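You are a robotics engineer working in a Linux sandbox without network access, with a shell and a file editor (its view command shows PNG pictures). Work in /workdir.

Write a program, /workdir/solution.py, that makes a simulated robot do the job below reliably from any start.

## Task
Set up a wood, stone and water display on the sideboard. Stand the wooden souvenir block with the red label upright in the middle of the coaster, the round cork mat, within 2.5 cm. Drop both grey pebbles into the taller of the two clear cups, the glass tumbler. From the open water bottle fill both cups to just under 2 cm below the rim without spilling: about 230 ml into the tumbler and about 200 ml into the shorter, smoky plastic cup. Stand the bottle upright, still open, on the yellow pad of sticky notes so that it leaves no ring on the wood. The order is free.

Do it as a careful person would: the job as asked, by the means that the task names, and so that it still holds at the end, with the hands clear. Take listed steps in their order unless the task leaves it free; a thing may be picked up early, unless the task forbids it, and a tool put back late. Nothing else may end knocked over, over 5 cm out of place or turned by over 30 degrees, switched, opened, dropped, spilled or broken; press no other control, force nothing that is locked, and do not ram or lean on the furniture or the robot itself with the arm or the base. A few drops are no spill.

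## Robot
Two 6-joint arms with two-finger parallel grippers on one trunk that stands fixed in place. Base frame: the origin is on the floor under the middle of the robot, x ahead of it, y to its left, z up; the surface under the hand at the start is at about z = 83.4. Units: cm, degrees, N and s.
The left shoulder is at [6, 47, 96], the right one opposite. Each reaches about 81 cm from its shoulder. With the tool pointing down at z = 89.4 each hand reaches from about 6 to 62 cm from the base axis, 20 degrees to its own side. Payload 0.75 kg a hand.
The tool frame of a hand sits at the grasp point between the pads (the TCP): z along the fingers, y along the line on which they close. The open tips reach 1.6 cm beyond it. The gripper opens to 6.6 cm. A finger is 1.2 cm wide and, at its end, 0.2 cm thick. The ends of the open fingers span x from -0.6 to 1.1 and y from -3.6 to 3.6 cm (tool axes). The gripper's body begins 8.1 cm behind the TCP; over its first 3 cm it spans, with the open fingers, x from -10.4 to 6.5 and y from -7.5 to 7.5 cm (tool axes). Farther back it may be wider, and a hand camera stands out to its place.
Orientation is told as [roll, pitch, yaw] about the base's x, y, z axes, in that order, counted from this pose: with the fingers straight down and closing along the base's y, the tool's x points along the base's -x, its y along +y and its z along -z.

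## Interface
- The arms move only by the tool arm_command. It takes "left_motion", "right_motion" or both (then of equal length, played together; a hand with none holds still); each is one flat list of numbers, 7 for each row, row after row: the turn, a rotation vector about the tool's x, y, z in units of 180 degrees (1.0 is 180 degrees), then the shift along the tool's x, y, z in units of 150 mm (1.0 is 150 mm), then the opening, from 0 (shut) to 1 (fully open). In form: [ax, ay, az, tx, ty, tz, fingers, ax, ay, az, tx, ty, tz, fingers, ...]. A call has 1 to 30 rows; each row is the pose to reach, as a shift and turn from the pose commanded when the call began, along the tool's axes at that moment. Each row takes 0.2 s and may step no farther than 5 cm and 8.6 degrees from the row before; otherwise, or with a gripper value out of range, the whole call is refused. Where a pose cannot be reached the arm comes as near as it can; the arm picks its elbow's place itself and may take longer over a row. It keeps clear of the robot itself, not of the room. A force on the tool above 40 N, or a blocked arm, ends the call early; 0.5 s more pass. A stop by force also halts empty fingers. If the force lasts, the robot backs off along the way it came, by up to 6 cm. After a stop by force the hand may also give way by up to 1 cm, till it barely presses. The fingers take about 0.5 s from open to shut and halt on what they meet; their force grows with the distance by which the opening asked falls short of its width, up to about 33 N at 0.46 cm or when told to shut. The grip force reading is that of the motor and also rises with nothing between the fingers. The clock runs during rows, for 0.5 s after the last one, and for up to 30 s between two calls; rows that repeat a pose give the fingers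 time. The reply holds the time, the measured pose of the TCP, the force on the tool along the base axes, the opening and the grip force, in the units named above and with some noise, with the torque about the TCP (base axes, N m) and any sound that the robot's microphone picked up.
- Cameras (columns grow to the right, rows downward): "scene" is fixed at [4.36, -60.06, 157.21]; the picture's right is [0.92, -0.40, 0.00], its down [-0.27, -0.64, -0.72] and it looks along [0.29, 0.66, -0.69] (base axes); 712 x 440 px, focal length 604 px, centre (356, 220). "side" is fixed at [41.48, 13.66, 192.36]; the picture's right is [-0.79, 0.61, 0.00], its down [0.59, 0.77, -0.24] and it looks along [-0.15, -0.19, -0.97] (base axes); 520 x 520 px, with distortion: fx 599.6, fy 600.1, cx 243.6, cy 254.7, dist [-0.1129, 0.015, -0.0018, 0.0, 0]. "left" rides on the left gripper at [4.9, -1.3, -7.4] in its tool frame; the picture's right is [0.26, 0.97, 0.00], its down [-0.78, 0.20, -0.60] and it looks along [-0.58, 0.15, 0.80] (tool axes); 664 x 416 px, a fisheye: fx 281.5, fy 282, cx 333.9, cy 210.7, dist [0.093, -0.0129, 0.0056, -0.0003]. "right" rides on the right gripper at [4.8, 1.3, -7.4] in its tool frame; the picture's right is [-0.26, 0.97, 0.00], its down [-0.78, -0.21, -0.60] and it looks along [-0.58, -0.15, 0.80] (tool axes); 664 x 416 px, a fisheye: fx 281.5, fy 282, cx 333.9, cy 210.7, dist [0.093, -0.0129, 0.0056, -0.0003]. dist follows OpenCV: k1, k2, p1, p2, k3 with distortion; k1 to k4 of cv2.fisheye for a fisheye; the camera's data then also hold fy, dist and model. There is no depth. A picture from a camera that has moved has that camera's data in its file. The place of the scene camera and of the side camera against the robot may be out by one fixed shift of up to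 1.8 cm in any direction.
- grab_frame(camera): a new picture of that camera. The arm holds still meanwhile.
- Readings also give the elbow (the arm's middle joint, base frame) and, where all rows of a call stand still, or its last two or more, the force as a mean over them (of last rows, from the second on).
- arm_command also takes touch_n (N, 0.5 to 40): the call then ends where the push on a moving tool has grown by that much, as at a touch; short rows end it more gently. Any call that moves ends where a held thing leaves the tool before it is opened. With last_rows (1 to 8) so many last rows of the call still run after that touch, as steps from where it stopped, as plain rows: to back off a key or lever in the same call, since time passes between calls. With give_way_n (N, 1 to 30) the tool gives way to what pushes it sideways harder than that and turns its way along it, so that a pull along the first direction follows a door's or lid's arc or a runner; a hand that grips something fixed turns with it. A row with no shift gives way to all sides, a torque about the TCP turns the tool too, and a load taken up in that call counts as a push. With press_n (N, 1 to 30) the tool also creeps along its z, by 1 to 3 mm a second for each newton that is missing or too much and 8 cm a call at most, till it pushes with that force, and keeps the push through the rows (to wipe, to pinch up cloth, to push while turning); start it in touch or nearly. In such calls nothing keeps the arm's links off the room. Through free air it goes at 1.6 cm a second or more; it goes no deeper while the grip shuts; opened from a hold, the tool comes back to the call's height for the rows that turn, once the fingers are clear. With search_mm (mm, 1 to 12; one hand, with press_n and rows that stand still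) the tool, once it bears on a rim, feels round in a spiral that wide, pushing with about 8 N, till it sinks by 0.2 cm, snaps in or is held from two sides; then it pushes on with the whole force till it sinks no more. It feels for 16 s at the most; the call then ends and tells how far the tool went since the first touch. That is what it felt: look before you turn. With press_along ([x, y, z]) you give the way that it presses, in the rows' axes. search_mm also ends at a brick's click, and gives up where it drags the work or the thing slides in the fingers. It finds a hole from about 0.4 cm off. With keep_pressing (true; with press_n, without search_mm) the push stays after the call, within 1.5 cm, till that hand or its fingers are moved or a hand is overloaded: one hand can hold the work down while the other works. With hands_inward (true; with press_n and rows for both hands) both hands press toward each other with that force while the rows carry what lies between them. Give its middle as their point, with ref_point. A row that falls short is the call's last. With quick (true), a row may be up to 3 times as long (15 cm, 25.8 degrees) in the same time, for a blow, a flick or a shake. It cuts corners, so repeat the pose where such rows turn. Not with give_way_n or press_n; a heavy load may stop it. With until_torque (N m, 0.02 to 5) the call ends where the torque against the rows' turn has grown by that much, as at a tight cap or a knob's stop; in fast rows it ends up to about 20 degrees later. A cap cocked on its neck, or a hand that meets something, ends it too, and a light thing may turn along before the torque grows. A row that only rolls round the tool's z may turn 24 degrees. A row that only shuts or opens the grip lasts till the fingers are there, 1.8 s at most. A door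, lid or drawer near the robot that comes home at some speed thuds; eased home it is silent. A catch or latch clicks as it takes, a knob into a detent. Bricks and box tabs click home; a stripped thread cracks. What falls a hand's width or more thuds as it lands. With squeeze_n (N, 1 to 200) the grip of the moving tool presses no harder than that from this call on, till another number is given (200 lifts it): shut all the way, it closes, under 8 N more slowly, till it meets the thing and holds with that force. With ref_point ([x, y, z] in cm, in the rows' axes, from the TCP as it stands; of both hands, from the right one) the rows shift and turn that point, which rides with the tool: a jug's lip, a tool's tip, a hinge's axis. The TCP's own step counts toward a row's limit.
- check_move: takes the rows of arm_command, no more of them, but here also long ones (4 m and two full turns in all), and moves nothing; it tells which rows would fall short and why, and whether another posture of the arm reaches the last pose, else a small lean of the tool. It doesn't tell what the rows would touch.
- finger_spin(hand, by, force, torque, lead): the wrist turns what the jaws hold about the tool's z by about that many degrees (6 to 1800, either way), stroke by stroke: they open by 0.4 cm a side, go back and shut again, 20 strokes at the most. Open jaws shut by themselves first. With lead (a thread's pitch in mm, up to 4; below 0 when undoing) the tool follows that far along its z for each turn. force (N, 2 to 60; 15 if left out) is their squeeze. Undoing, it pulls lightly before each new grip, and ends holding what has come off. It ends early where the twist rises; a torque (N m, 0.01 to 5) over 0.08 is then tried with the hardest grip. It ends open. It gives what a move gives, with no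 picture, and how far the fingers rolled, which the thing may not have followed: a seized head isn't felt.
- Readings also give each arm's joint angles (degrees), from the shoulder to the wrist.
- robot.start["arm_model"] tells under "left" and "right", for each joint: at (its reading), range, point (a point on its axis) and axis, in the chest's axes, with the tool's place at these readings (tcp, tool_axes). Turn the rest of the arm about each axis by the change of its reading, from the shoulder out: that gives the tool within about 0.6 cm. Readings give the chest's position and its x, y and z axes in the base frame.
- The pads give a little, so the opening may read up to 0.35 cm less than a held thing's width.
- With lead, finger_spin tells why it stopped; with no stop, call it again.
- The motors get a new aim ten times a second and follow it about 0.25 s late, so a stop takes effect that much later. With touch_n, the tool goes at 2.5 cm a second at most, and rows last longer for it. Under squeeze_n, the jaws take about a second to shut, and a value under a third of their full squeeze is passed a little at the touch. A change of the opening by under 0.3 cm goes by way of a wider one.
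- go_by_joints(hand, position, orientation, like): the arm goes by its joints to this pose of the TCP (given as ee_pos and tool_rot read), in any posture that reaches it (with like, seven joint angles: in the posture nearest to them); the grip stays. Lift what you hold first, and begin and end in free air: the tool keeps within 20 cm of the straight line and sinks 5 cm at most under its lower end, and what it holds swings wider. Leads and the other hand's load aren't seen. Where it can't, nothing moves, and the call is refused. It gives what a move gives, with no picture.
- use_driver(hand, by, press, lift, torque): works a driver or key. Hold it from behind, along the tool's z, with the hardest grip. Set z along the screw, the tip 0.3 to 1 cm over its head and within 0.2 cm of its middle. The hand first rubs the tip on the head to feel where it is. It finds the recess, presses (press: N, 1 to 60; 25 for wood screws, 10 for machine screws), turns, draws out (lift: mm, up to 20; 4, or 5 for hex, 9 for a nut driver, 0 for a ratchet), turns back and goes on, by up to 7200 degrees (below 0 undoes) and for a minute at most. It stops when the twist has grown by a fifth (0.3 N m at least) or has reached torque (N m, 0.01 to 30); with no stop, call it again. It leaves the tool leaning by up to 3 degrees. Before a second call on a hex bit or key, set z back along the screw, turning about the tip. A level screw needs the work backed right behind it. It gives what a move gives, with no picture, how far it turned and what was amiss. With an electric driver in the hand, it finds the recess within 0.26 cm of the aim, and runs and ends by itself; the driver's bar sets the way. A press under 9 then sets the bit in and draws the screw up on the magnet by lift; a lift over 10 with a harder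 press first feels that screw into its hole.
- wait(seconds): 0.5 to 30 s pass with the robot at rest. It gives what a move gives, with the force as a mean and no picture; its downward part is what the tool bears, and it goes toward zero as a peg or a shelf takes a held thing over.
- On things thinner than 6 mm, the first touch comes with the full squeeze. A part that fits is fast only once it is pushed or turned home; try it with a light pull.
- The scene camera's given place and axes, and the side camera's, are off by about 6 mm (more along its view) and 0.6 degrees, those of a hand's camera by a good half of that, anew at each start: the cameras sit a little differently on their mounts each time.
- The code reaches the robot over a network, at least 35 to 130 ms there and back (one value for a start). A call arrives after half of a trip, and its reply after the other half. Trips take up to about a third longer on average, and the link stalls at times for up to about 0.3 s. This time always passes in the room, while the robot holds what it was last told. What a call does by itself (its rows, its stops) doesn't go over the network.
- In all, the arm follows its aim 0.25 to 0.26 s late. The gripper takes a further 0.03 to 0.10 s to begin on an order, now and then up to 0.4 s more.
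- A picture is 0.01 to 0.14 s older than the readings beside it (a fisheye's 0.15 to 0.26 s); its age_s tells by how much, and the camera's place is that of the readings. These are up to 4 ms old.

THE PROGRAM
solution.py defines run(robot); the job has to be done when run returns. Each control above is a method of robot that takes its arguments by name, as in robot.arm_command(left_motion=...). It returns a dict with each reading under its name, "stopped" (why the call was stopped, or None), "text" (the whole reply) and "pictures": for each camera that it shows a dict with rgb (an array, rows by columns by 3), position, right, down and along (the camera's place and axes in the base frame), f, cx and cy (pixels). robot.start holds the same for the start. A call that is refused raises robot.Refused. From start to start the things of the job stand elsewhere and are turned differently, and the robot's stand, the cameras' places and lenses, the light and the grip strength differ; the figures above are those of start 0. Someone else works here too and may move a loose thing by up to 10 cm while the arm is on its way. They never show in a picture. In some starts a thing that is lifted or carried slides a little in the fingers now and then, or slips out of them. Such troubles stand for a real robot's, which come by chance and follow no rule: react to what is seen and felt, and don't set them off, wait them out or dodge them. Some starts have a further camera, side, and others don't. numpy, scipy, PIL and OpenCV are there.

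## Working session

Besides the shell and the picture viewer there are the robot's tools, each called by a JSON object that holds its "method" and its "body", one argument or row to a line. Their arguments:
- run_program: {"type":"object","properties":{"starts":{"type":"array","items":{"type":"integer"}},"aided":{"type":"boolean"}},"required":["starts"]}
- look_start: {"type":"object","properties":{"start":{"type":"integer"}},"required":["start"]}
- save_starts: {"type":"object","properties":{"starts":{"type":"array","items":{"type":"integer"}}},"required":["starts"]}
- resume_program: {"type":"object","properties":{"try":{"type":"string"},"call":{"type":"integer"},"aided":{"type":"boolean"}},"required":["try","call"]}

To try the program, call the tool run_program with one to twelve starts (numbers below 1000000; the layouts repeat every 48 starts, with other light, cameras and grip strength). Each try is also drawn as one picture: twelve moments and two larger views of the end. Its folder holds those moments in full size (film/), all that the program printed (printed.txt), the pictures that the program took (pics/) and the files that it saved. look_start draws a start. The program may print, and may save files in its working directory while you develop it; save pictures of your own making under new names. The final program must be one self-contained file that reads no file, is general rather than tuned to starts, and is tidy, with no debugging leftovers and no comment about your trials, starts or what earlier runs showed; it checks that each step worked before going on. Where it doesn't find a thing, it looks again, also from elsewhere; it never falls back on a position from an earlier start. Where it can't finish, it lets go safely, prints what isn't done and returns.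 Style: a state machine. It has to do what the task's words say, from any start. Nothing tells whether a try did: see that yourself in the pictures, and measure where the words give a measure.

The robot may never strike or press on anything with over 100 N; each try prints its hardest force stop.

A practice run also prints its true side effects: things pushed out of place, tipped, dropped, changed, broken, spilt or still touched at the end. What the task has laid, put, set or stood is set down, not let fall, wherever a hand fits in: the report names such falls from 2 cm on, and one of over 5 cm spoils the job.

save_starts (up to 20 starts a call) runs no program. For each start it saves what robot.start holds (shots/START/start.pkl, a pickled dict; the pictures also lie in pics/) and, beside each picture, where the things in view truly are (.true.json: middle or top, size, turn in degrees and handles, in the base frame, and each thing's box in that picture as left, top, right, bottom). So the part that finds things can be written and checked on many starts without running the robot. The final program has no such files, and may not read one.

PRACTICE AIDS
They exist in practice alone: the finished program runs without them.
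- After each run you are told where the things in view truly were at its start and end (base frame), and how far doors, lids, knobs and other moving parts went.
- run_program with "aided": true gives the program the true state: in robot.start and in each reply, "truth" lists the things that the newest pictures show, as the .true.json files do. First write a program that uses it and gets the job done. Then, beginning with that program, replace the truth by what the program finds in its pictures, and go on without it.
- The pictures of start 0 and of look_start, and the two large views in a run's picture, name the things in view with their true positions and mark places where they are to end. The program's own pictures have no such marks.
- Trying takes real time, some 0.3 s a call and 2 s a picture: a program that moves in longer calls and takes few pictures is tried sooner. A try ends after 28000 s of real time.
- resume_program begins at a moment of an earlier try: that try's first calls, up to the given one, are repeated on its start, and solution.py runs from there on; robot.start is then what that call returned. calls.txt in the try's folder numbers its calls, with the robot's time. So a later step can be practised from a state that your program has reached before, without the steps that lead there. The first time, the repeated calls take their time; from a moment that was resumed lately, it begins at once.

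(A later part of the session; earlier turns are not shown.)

```bash
cd /workdir && cat src/60_hand.py src/55_scene.py
```

```text
# ---------------------------------------------------------------- a hand

HELD_DOUBT = (0.03, 0.4, 0.1, 0.02)


def reading_axes(angles):
    return Rotation.from_euler("xyz", angles, degrees=True).as_matrix() @ TOOL_DOWN


def lengths_along(places, axes, step, swing):
    """The running length of a row of poses, in steps of so many cm or degrees."""
    turns = np.degrees(np.linalg.norm(turn_of(axes[1:] @ np.swapaxes(axes[:-1], 1, 2)), axis=1))
    return np.r_[0, np.cumsum(np.maximum(np.linalg.norm(np.diff(places, axis=0), axis=1) / step, turns / swing) + 1e-6)]


class Hand:
    """One arm, moved by its true joint angles: the readings plus the offsets that the survey finds."""

    def __init__(self, robot, side):
        self.robot, self.side = robot, side
        self.offsets = np.zeros(6)
        self.note(robot.start)
        self.aim = self.readings.copy()
        self.target = self.readings.copy()
        self.opening = FULL_OPENING
        self.load, self.grip, self.held_width = None, None, 0.0
        self.way_out, self.way_in, self.halted = [], [], False
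        camera, axes = Camera(robot.start["pictures"][side]), reading_axes(robot.start[side + "_tool_rot"])
        self.told_mount = camera.posed(axes.T @ (camera.place - robot.start[side + "_ee_pos"]), axes.T @ camera.axes)
        self.mount = calibrate_mount(self.told_mount, robot.start["pictures"][side]["rgb"])

    def note(self, reply):
        self.time = float(reply["t"])
        self.readings = np.radians(np.delete(reply[self.side + "_joint angles"], 2))
        self.width = float(reply[self.side + "_grip_width"])
        self.force = np.array(reply[self.side + "_wrist_force"], float)

    @property
    def joints(self):
        return self.readings + self.offsets

    @property
    def bend(self):
        return 1 if self.joints[4] > 0 else -1

    @property
    def pose(self):
        return forward(self.side, self.joints)[:2]

    @property
    def goal(self):
        return forward(self.side, self.target)[:2]

    @property
    def heading(self):
        return heading_of(self.goal[1][:, 2])

    @property
    def body(self):
        return Body(self.side, self.width, placed_balls(self.load, *self.grip) if self.load else NO_BALLS)

    @property
    def room(self):
        return self.body.room(self.joints)

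    def grasp(self, name, origin, axes, width, forces):
        """Shut the fingers on a thing at a pose, with the first force that brings them within a range of widths."""
        for force in forces:
            self.set_fingers(0.0, squeeze_n=force)
            if self.width < width[1]:
                break
        if not width[0] < self.width < width[1]:
            raise Trouble(f"the fingers found no hold on the {name}")
        tcp, tool = self.pose
        self.load, self.grip, self.held_width = name, (tool.T @ (origin - tcp), tool.T @ axes), self.width
        self.way_in, self.way_out = self.way_out, []

    def release(self):
        """Open the fingers, from a pebble only a little, as they may be inside the tumbler."""
        opening = FULL_OPENING if self.load in LOAD_BALLS else self.held_width + 1.0
        self.load = None
        self.set_fingers(opening)

    @property
    def holds(self):
        return self.load is not None and self.width > 0.6 * self.held_width

    def tool_for(self, origin, axes):
        """The tool poses that bring the held thing to these poses."""
        tool = axes @ self.grip[1].T
        return origin - tool @ self.grip[0], tool

    def held_pose(self):
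        tcp, tool = self.pose
        return tcp + tool @ self.grip[0], tool @ self.grip[1]

    @property
    def tilt(self):
        return tilt_of(self.held_pose()[1])

    def check_grip(self, view):
        """Learn from a view how the held thing has slid in the fingers. The other hand's tells only a large swing."""
        own = view.side == self.side
        tcp, tool = (view.tcp, view.tool) if own else self.pose
        origin, axes = tcp + tool @ self.grip[0], tool @ self.grip[1]
        frames = [(tcp + swing @ (origin - tcp - slide * axes[:, 2]), swing @ axes)
                  for swing in turn(span(0.28, 0.07)[:, None] * tool[:, 1]) for slide in np.arange(-0.8, 2.5, 0.4)]
        poses = grid(span(1.2, 0.3), span(1.2, 0.3), [0.0])
        score, origin, axes = best_fit(SHAPES[self.load], view, frames, poses, tcp, HELD_DOUBT)
        swing = turn_of(tool.T @ axes @ self.grip[1].T)[1]
        if score > LEAST_CLOSE_LIKENESS[self.load] and own:
            self.grip = tool.T @ (origin - tcp), tool.T @ axes
        elif score > LEAST_CLOSE_LIKENESS[self.load] and abs(swing) > 0.15:
            self.grip = about(1, swing) @ self.grip[0], about(1, swing) @ self.grip[1]

    def command(self, aims, **options):
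        """One call through these joint aims."""
        place, axes, _ = forward(self.side, self.aim)
        places, turns, _ = forward(self.side, aims)
        rows = np.c_[turn_of(axes.T @ turns) / np.pi, (places - place) @ axes / 15,
                     np.full(len(aims), self.opening / FULL_OPENING)]
        reply = self.robot.arm_command(**{self.side + "_motion": rows.ravel().tolist()}, **options)
        self.note(reply)
        self.aim = aims[-1]
        stop = reply["stopped"] or ("a pose was out of reach" if "out of reach" in reply["text"] else None)
        if stop:
            self.aim, self.target, self.halted = self.readings.copy(), self.joints, True
            raise Trouble(f"the {self.side} arm stopped: {stop}")
        if self.load and not self.holds:
            raise Trouble(f"the {self.load} slipped out of the fingers")

    def follow(self, path, step=4.5, swing=8.0, keep_trim=True):
        """Move smoothly along true joint angles by at most so many cm and degrees a row."""
        trim = self.aim - self.target + self.offsets
        path = np.vstack([self.target, path])
        fading = np.ones(len(path)) if keep_trim else np.linspace(1, 0, len(path))
        aims = path - self.offsets + trim * fading[:, None]
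        length = lengths_along(*forward(self.side, aims)[:2], step, swing)
        calls = int(np.ceil(1.4 * length[-1] / 28))
        rows = int(np.ceil(1.4 * length[-1] / calls))
        time = np.arange(1, rows + 1) / rows
        eased = time - 0.35 * np.sin(2 * np.pi * time) / (2 * np.pi)
        for call in range(calls):
            marks = (call + eased) / calls * length[-1]
            self.target = np.array([np.interp(marks[-1], length, joint) for joint in path.T])
            self.command(np.array([np.interp(marks, length, joint) for joint in aims.T]).T)

    def solve(self, place, axes):
        joints, spare = inverse(self.side, place, axes, self.bend)
        if spare.min() < -3:
            raise Trouble(f"the {self.side} arm cannot reach there")
        return joints

    def line(self, place, axes=None, **pace):
        """Move the tool straight to a pose."""
        start, start_axes = self.goal
        share = np.linspace(0, 1, 21)[1:, None]
        turns = turn(share * turn_of((start_axes if axes is None else axes) @ start_axes.T))
        self.follow(self.solve(start + share * (place - start), turns @ start_axes), **pace)

    def shift(self, by, **pace):
        self.line(self.goal[0] + by, **pace)

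    def catch_up(self, share):
        """Let the next move make up for a share of what the soft joints trail behind their target."""
        self.target = self.target + share * np.clip(self.joints - self.target, -0.04, 0.04)

    def settle(self, within=0.2, tries=4):
        target, (goal, goal_axes) = self.target, self.goal
        for _ in range(tries):
            place, axes = self.pose
            if np.linalg.norm(place - goal) < within and np.linalg.norm(turn_of(axes @ goal_axes.T)) < within / 14:
                break
            self.catch_up(0.8)
            self.follow(target[None], step=0.8)

    def touch_down(self, place, axes, early):
        """Lower the tool until its fingertips or its load bear lightly, at a place or up to so much above it.

        The joints' friction also holds the tool for a while, so a halt well above the place has to last longer.
        """
        self.line(place + (early + 0.4) * UP, axes, step=1.0)
        friction, height, stuck = max(self.force[2], 7.0), early, 0.0
        self.settle(0.3, 2)
        while height > -4.0:
            before = np.array([self.pose[0][2], forward(self.side, self.aim)[0][2]])
            self.catch_up(0.3)
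            self.line(place + height * UP, axes)
            sunk, pushed = before - [self.pose[0][2], forward(self.side, self.aim)[0][2]]
            stuck = 0.0 if sunk > 0.6 * pushed else stuck + pushed - sunk
            enough = np.interp(self.pose[0][2] - place[2], [0.6, 1.6], [0.7, 2.8])
            if (stuck > enough and self.force[2] > 7.5) or (stuck > 0.2 and self.force[2] > friction + 9):
                self.shift(min(stuck, 1.6) * UP)
                return
            height -= 0.25 if stuck else 0.4
        raise Trouble(f"the {self.side} hand found nothing to bear on")

    def ease(self):
        """Take the push off the fingertips, which the joints' friction keeps up, so that they can slide."""
        for _ in range(3):
            if self.force[2] > 1.0:
                self.shift(0.3 * UP)

    def rise(self, height, obstacles):
        """Go straight up to a height over the sideboard, or as far as the arm and the room allow."""
        place, axes = self.goal
        places = place + np.arange(1.0, TABLE + height - place[2])[:, None] * UP
        if len(places):
            joints, spare = inverse(self.side, places, np.broadcast_to(axes, places.shape + (3,)), self.bend)
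            floor = min(obstacles.gap(self.body, self.target), 2.0) - 0.3
            fine = np.cumprod((spare > 3) & (obstacles.gap(self.body, joints) > floor)).astype(bool)
            if fine.any():
                self.follow(joints[fine], step=2.0)

    def back_out(self):
        """Leave by the steps that were laid down, and get round each corner before going on."""
        while self.way_out:
            self.line(*self.way_out.pop(0), step=1.5)
            if self.way_out:
                self.settle(0.5)

    def travel(self, joints, obstacles):
        """Take the empty hand to a posture by a clear way."""
        same_bend = joints[4] * self.bend > 0

        def solve(q):
            return q, np.minimum(spare_of(q), np.degrees(q[..., 4] * self.bend - 0.15) if same_bend else 90.0)

        path = Route(self.body, obstacles, (self.target, joints), solve, np.radians([14, 14, 14, 16, 20, 20])).path()
        straight = np.flatnonzero(np.abs(path[:, 4]) < 0.2)
        if not same_bend:
            first, last = max(straight[0] - 1, 0), min(straight[-1] + 1, len(path) - 1)
            self.follow(path[:first + 1], keep_trim=False)
            self.take_posture(path[last])
            path = path[last:]
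        self.follow(path, keep_trim=False)

    def take_posture(self, joints):
        """Go by the joints: this passes the straight wrist, which rows cannot, and makes the commanded pose known."""
        aim = joints - self.offsets
        place, axes, _ = forward(self.side, aim)
        reply = self.robot.go_by_joints(
            hand=self.side, position=place.tolist(), like=np.insert(np.degrees(aim), 2, 0.0).tolist(),
            orientation=Rotation.from_matrix(axes @ TOOL_DOWN).as_euler("xyz", degrees=True).tolist())
        self.note(reply)
        if reply["stopped"] or np.abs(self.readings - aim).max() > 0.15:
            self.aim, self.target, self.halted = self.readings.copy(), self.joints, True
            raise Trouble(f"the {self.side} arm did not take its posture")
        self.aim, self.target, self.halted = aim, joints, False

    def route_to(self, joints, obstacles):
        """A clear and low way for the held thing to a posture, which tilts it no further than it is at either end."""
        def state_of(q):
            tcp, tool, _ = forward(self.side, q)
            thing = tool @ self.grip[1]
            lean = np.cross(UP, thing[:, 2])
            tilt = unit(lean) * np.arctan2(np.linalg.norm(lean), thing[2, 2])
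            yaw = np.radians(heading_of((turn(-tilt) @ thing)[:, 0]))
            return np.r_[tcp, (tilt @ about(2, yaw))[:2], yaw]

        def solve(states):
            tilts = turn((states[..., 3:] * [1, 1, 0]).reshape(-1, 3)).reshape(states.shape[:-1] + (3, 3))
            return inverse(self.side, states[..., :3], about(2, states[..., 5]) @ tilts @ self.grip[1].T, self.bend)

        start = end = state_of(self.target)
        for between in np.linspace(self.target, joints, 12):
            last, end = end, state_of(between)
            end[5] = last[5] + (end[5] - last[5] + np.pi) % (2 * np.pi) - np.pi
        return Route(self.body, obstacles, (start, end), solve, np.array([5, 5, 5, 0, 0, 0.25]), self.load).path()

    def set_fingers(self, opening, **options):
        """Open or shut the fingers and wait until they are at rest."""
        if opening != self.opening or options:
            self.opening, before = opening, -1.0
            while abs(self.width - before) > 0.06 and abs(self.width - opening) > 0.1:
                before = self.width
                self.command(np.array([self.aim] * 2), **options)

    def rest(self, seconds):
        self.command(np.array([self.aim] * max(round((seconds - 0.5) / 0.2), 1)))

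    def look(self, still=True):
        """A picture, by default after the arm has come to rest."""
        if still:
            self.rest(0.7)
        return self.view_of(self.robot.grab_frame(camera=self.side)["pictures"][self.side])

    def view_of(self, picture):
        camera = Camera(picture)
        tool = camera.axes @ self.told_mount.axes.T
        readings = inverse(self.side, camera.place - tool @ self.told_mount.place, tool, self.bend)[0]
        mask = finger_mask(self.mount, self.width, 4)
        view = View(self.side, readings, self.mount, np.ascontiguousarray(picture["rgb"]), mask)
        view.locate(self.offsets)
        return view
# ---------------------------------------------------------------- where the things are

FOOTPRINTS = {"coaster": 5.0, "block": 2.5, "trophy": 3.0, "chest": 4.0, "bottle": 3.2, "tumbler": 3.4, "cup": 3.2,
              "pad": 3.8, "lid": 1.6, "pebble": 1.1}
LEAST_LIKENESS = {"coaster": 0.5, "block": 0.42, "trophy": 0.3, "chest": 0.47, "bottle": 0.3, "tumbler": 0.28,
                  "cup": 0.28, "pad": 0.5, "lid": 0.4, "pebble": 0.35, "wall": 0.2, "lamp": 0.3}
LEAST_CLOSE_LIKENESS = {"coaster": 0.4, "block": 0.37, "bottle": 0.4, "tumbler": 0.4, "cup": 0.31, "pad": 0.4,
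                        "pebble": 0.42}
SUPPORTS = {"block": ("coaster", COASTER_HEIGHT), "bottle": ("pad", PAD_HEIGHT)}
NEEDED = ("coaster", "block", "bottle", "tumbler", "cup", "pad", "pebble 1", "pebble 2")
SURVEY_ORDER = ("coaster", "block", "trophy", "chest", "bottle", "tumbler", "cup", "pad", "lid", "pebble 1", "pebble 2")
STANDING_DOUBT = (0.012, 0.3, 0.6, 0.08)


class Scene:
    """The things' poses on the sideboard, as far as the pictures have told."""

    def __init__(self):
        self.places = {}

    def without(self, *names):
        return {name: pose for name, pose in self.places.items() if name not in names}

    def base_of(self, name, pose):
        """How high over the sideboard a thing stands at a pose."""
        support, height = SUPPORTS.get(name, (None, 0.0))
        return height if support in self.places and flat_distance(pose, self.places[support]) < 3.5 else 0.0

    def frame(self, name, pose=None):
        pose = self.places[name] if pose is None else pose
        return on_table(pose, self.base_of(name, pose)), about(2, pose[2])

    def candidates(self, name, views, places, least, yaw=None):
        """Likeness and pose of what looks enough like a thing near these places and overlaps no other thing."""
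        kind = kind_of(name)
        stacks = [(thing, support) for thing, (support, _) in SUPPORTS.items()]
        others = Obstacles(self.without(*next((stack for stack in stacks if name in stack), [name])))

        def has_room(xy):
            return (others.distance(on_table(xy, 0.2)) > FOOTPRINTS[kind] - 0.9) & (xy[:, 0] > others.front - 1.5)

        found = search(SHAPES[kind], views, places[has_room(places)], 6, yaw)
        return [(score, pose) for score, pose in found if score > least and has_room(pose[None, :2])[0]]

    def survey(self, views):
        """Find everything afresh, the plainest things first."""
        self.places = {}
        self.find_along("wall", views, grid(np.arange(40, 90, 0.25), [-25.0]))
        area = grid(np.arange(20, self.places.get("wall", [76])[0], 0.6), np.arange(-62, 50, 0.6))
        for name in SURVEY_ORDER:
            found = self.candidates(name, views, area, LEAST_LIKENESS[kind_of(name)])
            if found:
                self.places[name] = found[0][1]
            if found and name == "bottle":
                views = [view.hiding(name, *self.frame(name)) for view in views]
        if "wall" in self.places:
            back, rightmost = self.places["wall"][0], min(pose[1] for pose in self.places.values())
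            self.find_along("lamp", views, grid(back - np.arange(9, 4, -0.5), np.arange(rightmost - 3, -85, -0.3)))

    def find_along(self, name, views, places):
        """Put a fixture at the first of these places that looks nearly as much like it as any."""
        poses = np.c_[places, np.zeros(len(places))]
        scores = SHAPES[name].likeness(views, poses, 0.3)
        if scores.max() > LEAST_LIKENESS[name]:
            self.places[name] = poses[np.argmax(scores > 0.78 * scores.max())]

    def around(self, name, reach):
        steps = grid(span(reach, 0.6), span(reach, 0.6))
        return self.places[name][:2] + steps[np.hypot(*steps.T) <= reach]

    def put(self, name, origin, axes):
        self.places[name] = np.r_[origin[:2], np.radians(heading_of(axes[:, 0]))]

    def refind(self, name, views, reach, unturned=False):
        """Look for a thing within reach of where it was. Gives its likeliest pose, and whether two views show it."""
        before, least, found = self.places[name], LEAST_LIKENESS[kind_of(name)], []
        yaw = before[2] if unturned and name == "block" else None
        for base in {0.0, self.base_of(name, before)}:
            raised = [view.within(on_table([0, 0], base), np.eye(3)) for view in views]
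            found += self.candidates(name, raised, self.around(name, reach), 0.75 * least, yaw)
        found.sort(key=lambda entry: -entry[0])
        for _, pose in found[:3]:
            if sum(self.spot(name, view, pose) is not None for view in views) >= 2:
                return pose, True
        return next((pose for score, pose in found if score > least), before), False

    def spot(self, name, view, pose=None, strictness=1.0):
        """A thing's origin and axes as a hand sees them, if the view shows it about where it should be."""
        shape, (origin, axes) = SHAPES[kind_of(name)], self.frame(name, pose)
        steps = span(7.2 if shape.period else 2.4, 0.3)
        frames = [(origin + lift * UP, axes) for lift in (span(0.9, 0.3) if name == "bottle" else [0.0])]
        score, *frame = best_fit(shape, view, frames, grid(steps, steps, shape.wobble[::2]), view.tcp, STANDING_DOUBT)
        return frame if score > strictness * LEAST_CLOSE_LIKENESS[kind_of(name)] else None

    def pebbles_inside(self, view):
        """How many pebbles a view from above shows on the tumbler's bottom."""
        origin, axes = self.spot("tumbler", view) or self.frame("tumbler")
        views = [view.within(origin + INSIDES["tumbler"][0][0] * UP, axes)]
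        poses = grid(span(2.7, 0.15), span(2.7, 0.15), SHAPES["pebble"].wobble)
        poses = poses[np.hypot(poses[:, 0], poses[:, 1]) < 2.7]
        scores = SHAPES["pebble"].likeness(views, poses, 0.1)
        return int((scores[peaks(poses[:, :2], scores, 1.6, 2)] > 0.4).sum())
```

```bash
cd /workdir && cat src/70_choose.py src/80_water.py; cat dev/t79.py dev/t80.py; cat dev/wrap.py
```

```text
# ---------------------------------------------------------------- choosing poses

GRASP_HEIGHT, CONE_HEIGHT = 10.0, 16.8
STAND_OFF, HOVER, PEBBLE_OPENING = 8.0, 3.5, 4.6
POUR_TILTS = np.array([45.0, 60.0, 70.0, 80.0, 90.0, 102.0])
BLOCK_ANCHOR = np.array([0.0, -0.7, 0.0])
RIMS = {"tumbler": TUMBLER_RIM, "cup": CUP_RIM}
STAND_YAWS = np.arange(-60, 121, 5.0)


def turning(heading, other):
    """What it costs to swing the hand round the bottle from one heading to another."""
    return (((heading - other + 180) % 360 - 180) / 50) ** 2


class Choice:
    """The cheapest of some candidates, each a row of tool poses, with the values that describe it."""

    def __init__(self, body, obstacles, places, axes, liking, values, bends=(1, -1), near=None):
        rated = [rate(body, obstacles, places, axes, bend) for bend in bends]
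        self.costs = np.array([costs for _, costs in rated]) + liking
        if near is not None:
            self.costs += np.array([0.25 * np.linalg.norm(joints[:, 0] - near, axis=1) for joints, _ in rated])
        which, index = np.unravel_index(np.argmin(self.costs), self.costs.shape)
        self.cost, self.values = float(self.costs[which, index]), values[index]
        self.joints, self.places = rated[which][0][index], places[index]
        self.axes = np.broadcast_to(axes, places.shape + (3,))[index]
        self.headings = np.degrees(np.arctan2(axes[:, 0, 1, 2], axes[:, 0, 0, 2]))

    def costs_from(self, headings):
        """What the choice would cost a hand that comes from each of these headings."""
        return (self.costs.min(0) + turning(self.headings, headings[:, None])).min(1)

    @property
    def has_room(self):
        return self.cost < 100

    def or_trouble(self, what):
        if not self.has_room:
            raise Trouble(f"no room to {what}")
        return self


def backed_off(places, axes, *backs):
    """Rows of places that lie so far back along the tool."""
    return places[..., None, :] - np.array(backs)[:, None] * axes[..., None, :, 2]


def nearness(places, avoid, reach):
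    """What places cost by lying within about some reach of those to avoid."""
    return sum(6 * np.exp(-(np.linalg.norm(places - other, axis=1) / reach) ** 2) for other in avoid)


def viewpoint(hand, name, places, balls, dips, ranges, avoid=(), vague=None):
    """A pose from which a hand's camera has a free sight of a thing, far from the places to avoid."""
    centre = on_table(places[name]) + SHAPES[kind_of(name)].middle
    values = grid(np.arange(-150, 151, 7.5), dips, ranges)
    axes = tool_axes(values[:, 0], values[:, 1])
    tcp = centre - axes @ hand.mount.place - values[:, 2:] * (axes @ hand.mount.rays(hand.mount.centre - [0, 95]))
    eyes = tcp + axes @ hand.mount.place
    heights = np.maximum((centre[2] - TABLE) * np.array([0.35, 1.0, 1.5]), 1.0)
    marks = on_table(places[name]) + np.vstack([dots(FOOTPRINTS[kind_of(name)], height, 6) for height in heights])
    share = np.linspace(0.12, 0.95, 16)[:, None, None, None]
    others = Obstacles({other: pose for other, pose in places.items() if other != name}, balls)
    hidden = np.clip(0.5 - others.distance(marks + (eyes[:, None] - marks) * share).min(0), 0, 1).mean(1)
    liking = 22 * hidden + 0.12 * (values[:, 2] - ranges[0]) + 0.06 * np.abs(values[:, 1] - dips[0])
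    liking += nearness(eyes, avoid, 12.0)
    return Choice(Body(hand.side, FULL_OPENING), Obstacles(places, balls + [0, 0, 0, 3.0], vague), tcp[:, None],
                  axes[:, None], liking, values, near=hand.joints)


def block_grasps(pose):
    """Tool poses across the block's base or its headstock, with the width that the fingers meet and a cost."""
    grasps = [((0, y, 2.5), dip, 0, 5.0, 0.3 * y + 0.02 * abs(dip - 55)) for y in (1, 2.5) for dip in (35, 45, 55, 65)]
    grasps += [((0, HEADSTOCK_Y, 11.0), dip, roll, 1.0, 3.0) for dip in 90 + span(60, 7.5) for roll in (0, 180)]
    spots, dips, rolls, widths, liking = (np.array(column, float) for column in zip(*grasps))
    spin = about(2, pose[2])
    return on_table(pose) + spots @ spin.T, spin @ tool_axes(-90.0, dips, rolls), widths, liking


def block_set_down(hand, grip, spot, yaw, obstacles, bends):
    """How to turn the block so that the hand can stand it on a spot and leave."""
    yaws = yaw + np.radians(np.arange(-90, 91, 15.0))
    spins = about(2, yaws)
    axes = spins @ grip[1].T
    tcp = spot - spins @ BLOCK_ANCHOR - axes @ grip[0]
    body = Body(hand.side, FULL_OPENING, placed_balls("block", *grip))
    places = np.concatenate([tcp[:, None], backed_off(tcp + UP, axes, STAND_OFF)], 1)
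    return Choice(body, obstacles, places, axes[:, None], 1.2 * np.abs(yaws - yaw), yaws, bends)


def block_pick(hand, pose, spot, obstacles):
    """The grasp that suits both the block's place and the spot where it is to stand."""
    places, axes, _, liking = block_grasps(pose)
    corners = on_table(pose) + border(level_corners(2.5, 5, 4)) @ about(2, pose[2]).T
    past_fingers = finger_mask(hand.mount, FULL_OPENING, 4)
    cameras = [hand.mount.carried(tcp - STAND_OFF * tool[:, 2], tool) for tcp, tool in zip(places, axes)]
    liking += [10 * (1 - sample(past_fingers, camera.pixels(corners)).mean()) for camera in cameras]
    choices = []
    for bend in (1, -1):
        later = [block_set_down(hand, (tool.T @ (on_table(pose) - tcp), tool.T @ about(2, pose[2])), spot, pose[2],
                                obstacles, (bend,)).cost for tcp, tool in zip(places, axes)]
        rows = np.concatenate([backed_off(places, axes, STAND_OFF, STAND_OFF / 2, 0), places[:, None] + HOVER * UP], 1)
        choices.append(Choice(Body(hand.side, FULL_OPENING), obstacles, rows, axes[:, None], liking + later,
                              np.arange(len(places)), (bend,), hand.joints))
    return min(choices, key=lambda choice: choice.cost)


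def pebble_way(origin, axes):
    """Tool places from standing off, down to where the narrow pads flank a pebble's middle, and up again with it."""
    tip_height = 0.45 * np.linalg.norm(axes[..., :2, 2], axis=-1, keepdims=True)
    tip = origin + PEBBLE_HEIGHT / 2 * UP + (tip_height - PEBBLE_HEIGHT / 2) / axes[..., 2:, 2] * axes[..., 2]
    tcp = tip - axes @ [0.45, 0, 1.6]
    return backed_off(tcp, axes, STAND_OFF, 2.5, 0, 0, 0) + np.array([0, 1.0, 1.2, 0, HOVER])[:, None] * UP


def pebble_pick(hand, pose, obstacles, avoid=()):
    """How to grasp a pebble, best across its narrow way and with the camera far from the places to avoid."""
    values = grid(np.arange(-180, 180, 7.5), [90.0, 80.0, 70.0, 60.0, 50.0, 42.0], [0.0, 180.0])
    axes = tool_axes(*values.T)
    liking = 0.05 * (90 - values[:, 1]) + (values[:, 2] > 0) + 2.5 * np.sin(np.radians(values[:, 0]) - pose[2]) ** 2
    way = pebble_way(on_table(pose), axes)
    liking += sum(nearness(way[:, step] + axes @ hand.mount.place, avoid, 5.0) for step in (0, 1))
    return Choice(Body(hand.side, PEBBLE_OPENING), obstacles, way, axes[:, None], liking, values, near=hand.joints)


def pebble_drop(hand, pose, obstacles):
    values = grid(np.arange(-180, 180, 15.0), [90.0, 80.0, 70.0], [0.0, 180.0])
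    axes = tool_axes(*values.T)
    tcp = on_table(pose, TUMBLER_RIM[0] - 0.8) - axes @ [0.45, 0, 0]
    return Choice(Body(hand.side, 3.0), obstacles, backed_off(tcp, axes, STAND_OFF, STAND_OFF / 2, 0), axes[:, None],
                  0.05 * (90 - values[:, 1]), values, (hand.bend,), hand.joints)


def bottle_grip(dip):
    """How the bottle is meant to sit in the fingers."""
    axes = tool_axes(0.0, dip).T
    return axes @ (-GRASP_HEIGHT * UP), axes


def bottle_stand(grip, spot, obstacles, bend, liking=0.0):
    """Tool poses at a bottle that stands on a spot: round its body, round its cone, and standing off."""
    yaws = np.radians(STAND_YAWS)
    axes = about(2, yaws) @ grip[1].T
    tcp = spot - axes @ grip[0]
    cone = tcp + (CONE_HEIGHT - GRASP_HEIGHT) * UP
    back = cone - STAND_OFF * unit(axes[:, :, 2] * [1, 1, 0])
    places = np.stack([tcp, cone, back], 1)
    return Choice(Body("right", FULL_OPENING), obstacles, places, axes[:, None], liking, yaws, (bend,))


def pouring_poses(grip, name, pose, values, tilts):
    """Tool poses that hold the bottle's lip over a cup. Values: the way of the pour, the hand's turn, extra height."""
    way, swivel, extra = (values[..., k, None] for k in range(3))
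    tilt, way = np.radians(tilts), np.radians(way)
    toward = np.stack([np.cos(way), np.sin(way), 0 * way], -1)
    tipping = np.cross(UP, toward) * tilt[:, None]
    bottle = turn(tipping.reshape(-1, 3)).reshape(tipping.shape + (3,)) @ about(2, way + np.radians(swivel))
    height = extra + np.maximum(RIMS[name][0] + 3.2 + 3.8 * np.maximum(np.cos(tilt), 0),
                                BOTTLE_HEIGHT * np.cos(tilt) + 3.2 * np.sin(tilt) + 2.2)
    throw = 1.55 + 0.15 * extra + MOUTH_RADIUS * np.cos(tilt)
    mouth = on_table(pose) + height[..., None] * UP - toward * throw[..., None]
    axes = bottle @ grip[1].T
    return mouth - BOTTLE_HEIGHT * bottle[..., 2] - axes @ grip[0], axes


def pour_choice(grip, name, pose, obstacles, bend, avoid=(), heading=None):
    """From where to pour into a cup, best not from the left arm's side, where the bottle would hide it.

    The bottle is tipped mostly by rolling the hand, which the pads hold best.
    """
    swivels = [-115, -102, -90, -78, -65, -52, 52, 65, 78, 90, 102]
    values = grid(np.arange(-180, 180, 7.5), swivels, [0.0, 1.2, 2.5, 4.0])
    places, axes = pouring_poses(grip, name, pose, values, POUR_TILTS)
    body = Body("right", 6.0, placed_balls("bottle", *grip))
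    liking = 0.25 * values[:, 2] ** 2 + ((np.abs(values[:, 1]) - 90) / 22) ** 2
    liking += 18 * np.exp(-4 * turning(values[:, 0], heading_of(on_table(pose) - SHOULDERS["left"])))
    if heading is not None:
        liking += turning(values[:, 0] + values[:, 1], heading)
    for way in avoid:
        liking += 200 * (np.abs((values[:, 0] - way + 180) % 360 - 180) < 20)
    return Choice(body, obstacles, places, axes, liking, values, (bend,))
# ---------------------------------------------------------------- water

# Each cup's inside: the height and radius of its bottom and of its rim.
INSIDES = {"tumbler": ((1.35, 3.38), (TUMBLER_RIM[0], 3.72)), "cup": ((0.4, 3.35), (CUP_RIM[0], 3.65))}
FREEBOARD, MENISCUS, PAUSE_SHORT = 1.85, 0.25, 42.0
TILT_RANGE = (40, 121)
# Shallow water cannot be told from a cup's bottom, so it scores between a clear ring and none.
SHALLOW_SCORE, NOISE_SCORE = 0.27, 0.16


def inner_radius(name, heights):
    return np.interp(heights, *zip(*INSIDES[name]))


def volume_at(name, level):
    (bottom, low), high = INSIDES[name][0], inner_radius(name, level)
    return np.pi * (level - bottom) * (low * low + low * high + high * high) / 3


def level_of(name, volume):
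    heights = np.linspace(INSIDES[name][0][0], INSIDES[name][1][0], 50)
    return np.interp(volume, volume_at(name, heights), heights)


def head_table():
    """How high the water stands over the bottle's lip, by degrees of tilt (rows) and ml of content (columns)."""
    cells = grid(span(3.0, 0.2), span(3.0, 0.2), np.arange(0.3, BOTTLE_HEIGHT, 0.2))
    cells = cells[np.hypot(cells[:, 0], cells[:, 1]) < np.interp(cells[:, 2], [13.3, 19.3], [3.08, 1.1])]
    along, across = cells[:, 2] - BOTTLE_HEIGHT, cells[:, 0] - 1.1
    return np.array([np.sort(along * np.cos(tilt) - across * np.sin(tilt))[::125]
                     for tilt in np.radians(np.arange(*TILT_RANGE))], np.float32)


class Water:
    """Many guesses at how the bottle empties into the cups, weighed by the levels that the pictures show.

    A guess has the bottle's content, the error of its tilt, the ease of its outflow and what each cup has got.
    """

    def __init__(self, count=4000):
        self.heads, self.chance, self.count = head_table(), np.random.default_rng(0), count
        self.content = self.chance.uniform(470, self.heads.shape[1] - 1, count)
        self.bias = self.scatter(1.0)
        self.ease = 25 * np.exp(self.chance.normal(0, 0.25, count))
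        self.poured = {name: np.zeros(count) for name in INSIDES}

    def scatter(self, size):
        """Mostly small changes, and a few large ones."""
        return size * self.chance.standard_t(3, self.count).clip(-8, 8)

    def doubt_tilt(self):
        self.bias = 0.5 * self.bias + self.scatter(1.2)

    def flows(self, tilt):
        rows = np.clip(tilt + self.bias, TILT_RANGE[0], TILT_RANGE[1] - 1) - TILT_RANGE[0]
        columns = np.clip(self.content, 0, self.heads.shape[1] - 1)
        return self.ease * np.maximum(sample(self.heads, np.c_[columns, rows]), 0) ** 1.5

    def run(self, name, tilts, seconds):
        """Let time pass, toward the end of which the tilt goes from one value to another."""
        ramp = seconds - 0.25 - np.array([0.25 + abs(tilts[1] - tilts[0]) / 35, 0])
        for moment in np.arange(0.05, seconds, 0.1):
            out = np.minimum(0.1 * self.flows(np.interp(moment, ramp, tilts)), self.content)
            self.content -= out
            self.poured[name] += out

    def weigh(self, name, levels, scores, calm):
        """Keep the guesses whose level a picture bears out.

        A calm surface tells more than a ruffled one, which may not show at all.
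        """
        more = np.maximum(self.scatter(6.0 if calm else 2.5), -self.poured[name])
        scores = np.maximum(scores, NOISE_SCORE if calm else SHALLOW_SCORE)
        borne_out = np.interp(level_of(name, self.poured[name] + more), levels, scores)
        weights = np.exp((24 if calm else 14) * borne_out)
        kept = self.chance.choice(self.count, self.count, p=weights / weights.sum())
        self.poured = {cup: (poured + more * (cup == name))[kept] for cup, poured in self.poured.items()}
        self.content = np.maximum(self.content - more, 0)[kept]
        self.bias = self.bias[kept] + self.scatter(0.25)
        self.ease = self.ease[kept] * np.exp(self.scatter(0.04))

    def running(self, name):
        """Whether enough may have run into a cup to be seen."""
        return np.quantile(self.poured[name], 0.85) > 20

    def missing(self, name, sureness=0.5):
        """So many ml at least, with some sureness, a cup lacks to its mark."""
        return volume_at(name, RIMS[name][0] - FREEBOARD) - float(np.quantile(self.poured[name], sureness))

    def tilt_for(self, flow):
        """The least tilt at which about so many ml a second would run."""
        tilts = np.arange(POUR_TILTS[0], POUR_TILTS[-1], 0.25)
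        flows = np.array([self.flows(tilt)[:400].mean() for tilt in tilts])
        return float(tilts[np.argmax(flows >= flow)] if flows.max() >= flow else tilts[-1])


class Gauge:
    """Reads a cup's level in the pictures of a camera that stands still: a ring that is there, is new and has moved."""

    def __init__(self, name, view, origin, axes):
        camera = view.within(origin, axes).camera
        self.levels = np.arange(INSIDES[name][0][0] - 0.3, RIMS[name][0] - 0.6, 0.05)
        points, tangents = circle(1.0, 0.0, 90)
        radii, heights = inner_radius(name, self.levels)[:, None, None] - MENISCUS, self.levels[:, None, None]
        rings, self.normals = camera.outline(points * radii + (TABLE + heights) * UP, tangents)
        rim, across = camera.outline(points * (RIMS[name][1] - 0.08) + (TABLE + RIMS[name][0]) * UP, tangents)
        shifts = grid(span(3, 0.25), span(3, 0.25))
        at_rim = edge_agreement(view.field(1.0), rim + shifts[:, None], across).mean(1)
        self.rings = rings + shifts[np.argmax(at_rim - 0.005 * (shifts ** 2).sum(1))]
        self.view, self.middle = view, origin + RIMS[name][0] / 2 * UP
        around = self.rings.mean((0, 1)) + grid(span(70, 0.93), span(70, 0.93))
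        self.marks = around[np.argsort(-np.linalg.norm(sample(view.field(1.0), around), axis=1))[:3000]]
        self.first = self.last = log_colours(view.rgb)

    def past(self, room):
        """Where the camera sees past an arm's balls."""
        camera, mask = self.view.camera, self.view.mask.copy()
        for ball, distance in zip(room, np.linalg.norm(room[:, :3] - camera.place, axis=1)):
            if distance < np.linalg.norm(self.middle - camera.place):
                radius = camera.focal[0] * (ball[3] + 0.3) / distance
                cv2.circle(mask, camera.pixels(ball[:3]).astype(int).tolist(), int(radius), 0, -1)
        return mask

    def steadied(self, view, mask):
        """A picture, laid on the first one: the watching arm creeps, by about what its readings tell."""
        told = view.camera.pixels(self.middle) - self.view.camera.pixels(self.middle)
        shifts, marks = grid(span(2.5, 0.25), span(2.5, 0.25)), self.marks[sample(mask, self.marks) > 0]
        alike = sample(view.field(1.0), marks + told + shifts[:, None]) * sample(self.view.field(1.0), marks)
        x, y = told + shifts[np.argmax(alike.sum((1, 2)) / (len(marks) + 1) - 0.002 * (shifts ** 2).sum(1))]
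        return cv2.warpAffine(view.rgb, np.array([[1, 0, -x], [0, 1, -y]]), mask.shape[::-1], flags=cv2.INTER_CUBIC)

    def scores(self, view, room):
        """How well a picture bears out each level. What the pouring arm hides counts neither way."""
        mask = self.past(room)
        now = log_colours(self.steadied(view, mask))
        fields = [edge_field(edge_tensor(now - earlier), 1.0, 0.008) for earlier in (0.0, self.first, self.last)]
        self.last = now
        agreement = edge_agreement(np.average(fields, 0, (2, 1, 1)).astype(np.float32), self.rings, self.normals)
        scores = np.where(sample(mask, self.rings) > 0, agreement, SHALLOW_SCORE).mean(1)
        return np.where(self.levels > self.levels[0] + 1.0, scores, SHALLOW_SCORE)
# check_stand: estimated offset of the thing from its support, by several methods, against the truth
exec(open('/workdir/dev/lib.py').read())
for d in sorted(sum((glob.glob('runs/'+a) for a in sys.argv[1:]),[])):
    if not os.path.exists(d+'/log.pkl') or not glob.glob(d+'/pics/*.png'): continue
    R=Run(d.split('/')[1])
    for name in ('block','bottle'):
        I=[i for i,r in enumerate(R.recs) if r['state']=='check_stand' and r['task']==name][:2]
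        if len(I)<2: continue
        sup=SUPPORTS[name][0]; V=[R.view(i) for i in I]; S=Scene(); S.places={k:p.copy() for k,p in R.recs[I[0]]['places'].items()}
        pose,sure=S.refind(name,V,13,True); S.places[name]=pose; anchor=ANCHORS[name][0]
        tt=[true_frame(v,name) for v in V]; ts=[true_frame(v,sup) for v in V]; tt=next((t for t in tt if t),None); ts=next((t for t in ts if t),None)
        if not tt or not ts: print(R.name,name,'no truth'); continue
        mid=lambda f:(f[0]+f[1]@anchor)[:2]; true=mid(tt)-ts[0][:2]
        a=mid(S.frame(name))-S.places[sup][:2]-true; o=''; rel=[]; ss=[]
        for v in V:
            t=S.spot(name,v); s=S.spot(sup,v.hiding(name,*(t or S.frame(name))))
            if t and s: rel.append(mid(t)-s[0][:2]-true); o+=' %s'%rel[-1].round(1)
            else: o+=' -'
            if s: ss.append(s[0][:2])
        b=np.linalg.norm(mid(S.frame(name))-np.mean(ss,0)-true) if ss else np.nan
        print(R.name[:3],R.name[-3:],name[:3],'true %.1f A %.1f B %.1f C %.1f'%(np.linalg.norm(true),np.linalg.norm(a),b,np.linalg.norm(np.mean(rel,0)) if rel else np.nan),o,flush=True)
# pour trace: pose against goal, trim, and the lowest point of the bottle. t80.py RUN a b | t80.py RUNS (summary of the returns)
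exec(open('/workdir/dev/lib.py').read())
def low(q,grip):
    p,a,_=forward('right',q); B=a@grip[1]; o=p+a@grip[0]; return o[2]-TABLE-3.0*np.sqrt(1-B[2,2]**2),tilt_of(B)
for d in sorted(glob.glob('runs/'+sys.argv[1])):
    if not os.path.exists(d+'/log.pkl'): continue
    log=pickle.load(open(d+'/log.pkl','rb')); o=''; M=[m for m in log['moves'] if m['side']=='right']
    for k,m in enumerate(M):
        if m['state'] not in('pour','check_level','aim_bottle'): continue
        g=[r for r in log['views'] if r['call']<=m['call'] and r['loads']['right'][0]=='bottle']
        if not g: continue
        grip=g[-1]['loads']['right'][1]; q=m['readings']+m['offsets']; p=forward('right',q)[0]; goal=forward('right',m['target'])[0]; aim=forward('right',m['aim']+m['offsets'])[0]
        if len(sys.argv)>2:
            if int(sys.argv[2])<=m['call']<=int(sys.argv[3]): print(m['call'],m['rows'],'err',(p-goal).round(1),'trim',(aim-goal).round(1),'low %.1f tilt %.0f'%low(q,grip),m['force'].round(0))
        elif m['state']=='check_level': o+='  low %.1f (goal %.1f)'%(low(q,grip)[0],low(m['target'],grip)[0])
    print(d[5:],o)


# ======== DEV WRAPPER (not part of the final program)
import pickle, time, traceback
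np.set_printoptions(precision=2, suppress=True, linewidth=200)
LOG = dict(views=[], events=[], moves=[])
DEV = dict(state=None, truth=None, job=None, calls=0, last={})
TRUE_NAMES = {'block': 'wooden souvenir block', 'bottle': 'water bottle', 'cup': 'clear pen cup', 'pad': 'sticky notes', 'trophy': 'brass trophy', 'chest': 'keepsake chest'}
def _out(*a):
    with open('dev.txt', 'a') as f: print('%3d %5.1f' % (DEV['calls'], max(h.time for h in DEV['job'].hands) if DEV['job'] else 0), *a, file=f)
def _true(name, near):
    c = [t for t in DEV['truth'] or [] if t['name'] == TRUE_NAMES.get(name, kind_of(name)) and 'centre' in t]
    if not c: return None
    t = min(c, key=lambda t: flat_distance(t['centre'], near)); p = np.array(t['centre'][:2] + [t['foot_top_z'][0]], float)
    if name == 'block': p += about(2, np.radians(t['yaw'] + 90)) @ [0, .9, 0]
    return p, t
class _Robot:
    def __init__(s, r): s.r = r; s.start = r.start; s.Refused = r.Refused; DEV['truth'] = r.start.get('truth')
    def __getattr__(s, n):
        def call(**k):
            rep = getattr(s.r, n)(**k); DEV['calls'] += 1
            if n == 'grab_frame':
                DEV['truth'] = rep.get('truth'); DEV['pic'] = DEV.get('pic', -1) + 1
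                for t in DEV['truth'] or []:
                    if 'size' in t and 'centre' in t:
                        key = t['name'] + str(round(max(t['size'][:2]), 0) if t['name'] == 'pebble' else ''); old = DEV['last'].get(key)
                        held = any(h.load and TRUE_NAMES.get(h.load, kind_of(h.load)) == t['name'] for h in DEV['job'].hands)
                        if old and not held and np.linalg.norm(np.subtract(old, t['centre'])) > .25: _out('   TRUTH MOVED', key, old, '->', t['centre'], 'tilt', t['tilt'])
                        DEV['last'][key] = t['centre']
            else:
                extra = [l for l in rep['text'].split('\n') if l.strip() and not l.startswith(('left_', 'right_', 'chest', 't:', 'right joints', 'left joints'))]
                if extra or rep['stopped']: _out('   TEXT', rep['stopped'], extra)
            return rep
        return call
def _wrap(cls, name, after=None, before=None):
    f = getattr(cls, name)
    def g(*a, **k):
        if before: before(*a, **k)
        r = f(*a, **k)
        if after: after(r, *a, **k)
        return r
    g.__name__ = name; setattr(cls, name, g)
def _state(n):
    def b(job): DEV['state'] = n; DEV['job'] = job; _out('==', n, job.task)
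    _wrap(Job, n, before=b)
for _n in 'survey recover pick_block place_block pick_pebble pinch_pebble drop_pebble check_pebble pick_bottle aim_bottle pour check_level place_bottle check_stand put_back finish'.split():
    if hasattr(Job, _n): _state(_n)
def _view(v, hand, pic):
    job = DEV['job']; v.number = len(LOG['views']); DEV['views'] = DEV.get('views', []) + [v] if DEV['state'] == 'survey' else DEV.get('views', [])
    LOG['views'].append(dict(side=v.side, joints=v.joints, mount=dict(v.mount.__dict__), width=hand.width, offsets=hand.offsets.copy(), pic=DEV.get('pic', -1), state=DEV['state'], task=job.task,
        truth=DEV['truth'], places={k: p.copy() for k, p in job.scene.places.items()}, t=max(h.time for h in job.hands), call=DEV['calls'], loads={h.side: (h.load, h.grip, h.joints) for h in job.hands}))
_wrap(Hand, 'view_of', _view)
def _survey(r, S, views):
    DEV.pop('found')
    for v in views: LOG['views'][v.number].update(place=v.camera.place, axes=v.camera.axes)
    o = ''
    for n, p in S.places.items():
        t = [e for w in LOG['views'] for e in w['truth'] or []]; keep = DEV['truth']; DEV['truth'] = t; t = _true(n, p); DEV['truth'] = keep
        o += ' %s %.2f%s' % (n, SHAPES[kind_of(n)].likeness(views, p[None], .16)[0], (p[:2] - t[0][:2]).round(1) if t else '@%s' % p[:2].round(1))
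    _out('  ', o[:170]); _out('  ', o[170:]); _out('   offsets', [np.degrees(h.offsets).round(1) for h in DEV['job'].hands])
_wrap(Scene, 'survey', _survey)
_wrap(Scene, 'candidates', lambda r, *a, **k: DEV.update(found=(DEV.get('found', '') if DEV['state'] != 'survey' else '') + ''.join(' %.2f%s' % (s, p.round(1)) for s, p in r[:3]) + ';'))
def _spot(r, S, name, view, pose=None, **k):
    t = _true(name, S.places[name]); LOG['events'].append(dict(kind='spot', name=name, view=view.number, result=r))
    _out('   spot', name, 'v%d' % view.number, view.side, 'range %.0f' % np.linalg.norm(view.camera.place - on_table(S.places[name])), 'scores', np.array(DEV['scores'][-5:]),
         *(('err', r[0] - t[0]) if r and t else ('at', r[0], 'by', r[0] - S.frame(name)[0]) if r else ('NONE',)), *(('yaw %.0f tilt %.1f' % (heading_of(r[1][:, 0]), tilt_of(r[1])),) if r else ()))
_wrap(Shape, 'likeness', lambda r, *a, **k: DEV.update(scores=DEV.get('scores', [])[-4:] + [r[0]]) if len(r) == 1 else None)
def _refind(r, S, name, views, reach, *a, **k):
    t = _true(name, S.places[name]); _out('   refind', name, [v.number for v in views], DEV.pop('found'), '->', *r, 'truth', t and t[0])
_wrap(Scene, 'refind', _refind)
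_wrap(Scene, 'spot', _spot)
def _cmd(hand, *a, **k): pass
_command = Hand.command
def command(hand, aims, **k):
    try: return _command(hand, aims, **k)
    finally: LOG['moves'].append(dict(side=hand.side, call=DEV['calls'], t=hand.time, state=DEV['state'], aim=hand.aim.copy(), readings=hand.readings.copy(), target=hand.target.copy(), offsets=hand.offsets.copy(), width=hand.width, force=hand.force, rows=len(aims)))
Hand.command = command
def _err(hand): return 'err %s %.1fdeg F %s w %.2f' % (hand.pose[0] - hand.goal[0], np.degrees(np.linalg.norm(turn_of(hand.pose[1] @ hand.goal[1].T))), hand.force.round(0), hand.width)
for _n in ('touch_down', 'grasp', 'release'):
    _wrap(Hand, _n, lambda r, hand, *a, _n=_n, **k: _out('  ', _n, hand.side, _err(hand), *(('above %s' % (hand.pose[0] - a[0]),) if _n == 'touch_down' else ())))
_wrap(Hand, 'shift', lambda r, hand, by, **k: _out('   shift', by, by @ hand.pose[1], _err(hand)) if 'pebble' in DEV['state'] else None)
def _held(r, hand, view):
    g, s = DEV['grip'], hand.grip; o, ax = hand.held_pose(); t = _true(hand.load, o); mid = o + ax @ ([0, 0, 10.65] if hand.load == 'bottle' else [0, -.9, 6.25])
    LOG['events'].append(dict(kind='held', name=hand.load, view=view.number, grip=g, seen=s, frame=(o, ax)))
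    _out('   held v%d' % view.number, np.array(DEV['scores'][-5:]), 'change', g[1].T @ (s[0] - g[0]), np.degrees(turn_of(g[1].T @ s[1])).round(1), 'tilt %.1f' % tilt_of(ax), 'w %.2f' % hand.width, *(('true tilt', t[1]['tilt'], 'centre err', mid - t[1]['centre']) if t else ()))
_wrap(Hand, 'check_grip', _held, lambda hand, view: DEV.update(grip=hand.grip))
_wrap(Scene, 'pebbles_inside', lambda r, S, view: _out('   inside v%d' % view.number, r))
def _gauge(r, G, name, view, origin, axes): LOG['events'].append(dict(kind='gauge', name=name, view=view.number, origin=origin, axes=axes))
_wrap(Gauge, '__init__', _gauge)
def _weigh(r, W, name, levels, scores, calm):
    h = DEV['job'].right; t = _true('bottle', h.pose[0])
    _out('   level v%d' % (len(LOG['views']) - 1), 'tilt %.1f' % tilt_of(h.held_pose()[1]), t[1]['tilt'] if t else '', 'peak %.2f (%.2f)' % (levels[np.argmax(scores)], scores.max()), 'est %.2f+-%.2f' % (level_of(name, np.median(W.poured[name])), level_of(name, W.poured[name]).std()), 'bias %.1f ease %.0f content %.0f' % (W.bias.mean(), W.ease.mean(), W.content.mean()), 'prior %.2f' % DEV['prior'], 'calm' if calm else '')
    LOG['events'].append(dict(kind='weigh', name=name, view=len(LOG['views']) - 1))
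_wrap(Water, 'weigh', _weigh, lambda W, name, *a, **k: DEV.update(prior=level_of(name, np.median(W.poured[name]))))
_wrap(Water, 'run', lambda r, W, name, *a: LOG['events'].append(dict(kind='run', name=name, args=a, t=DEV['job'].right.time)))
_or = Choice.or_trouble
def or_trouble(c, what): _out('   choice', what, 'cost %.1f' % c.cost, np.round(c.values, 2), 'q', np.degrees(c.joints[0]).round(0)); return _or(c, what)
Choice.or_trouble = or_trouble
_print = print
def print(*a, **k):
    _print(*a, **k)
    if 'file' not in k: _out('!!', *a)
def run(robot):
    t0 = time.time()
    try: Job(_Robot(robot)).run()
    except Exception: print(traceback.format_exc())
    finally:
        pickle.dump(LOG, open('log.pkl', 'wb')); _out('real %.0f s, cpu %.0f s, pictures %d' % (time.time() - t0, time.process_time(), len(LOG['views'])))
```

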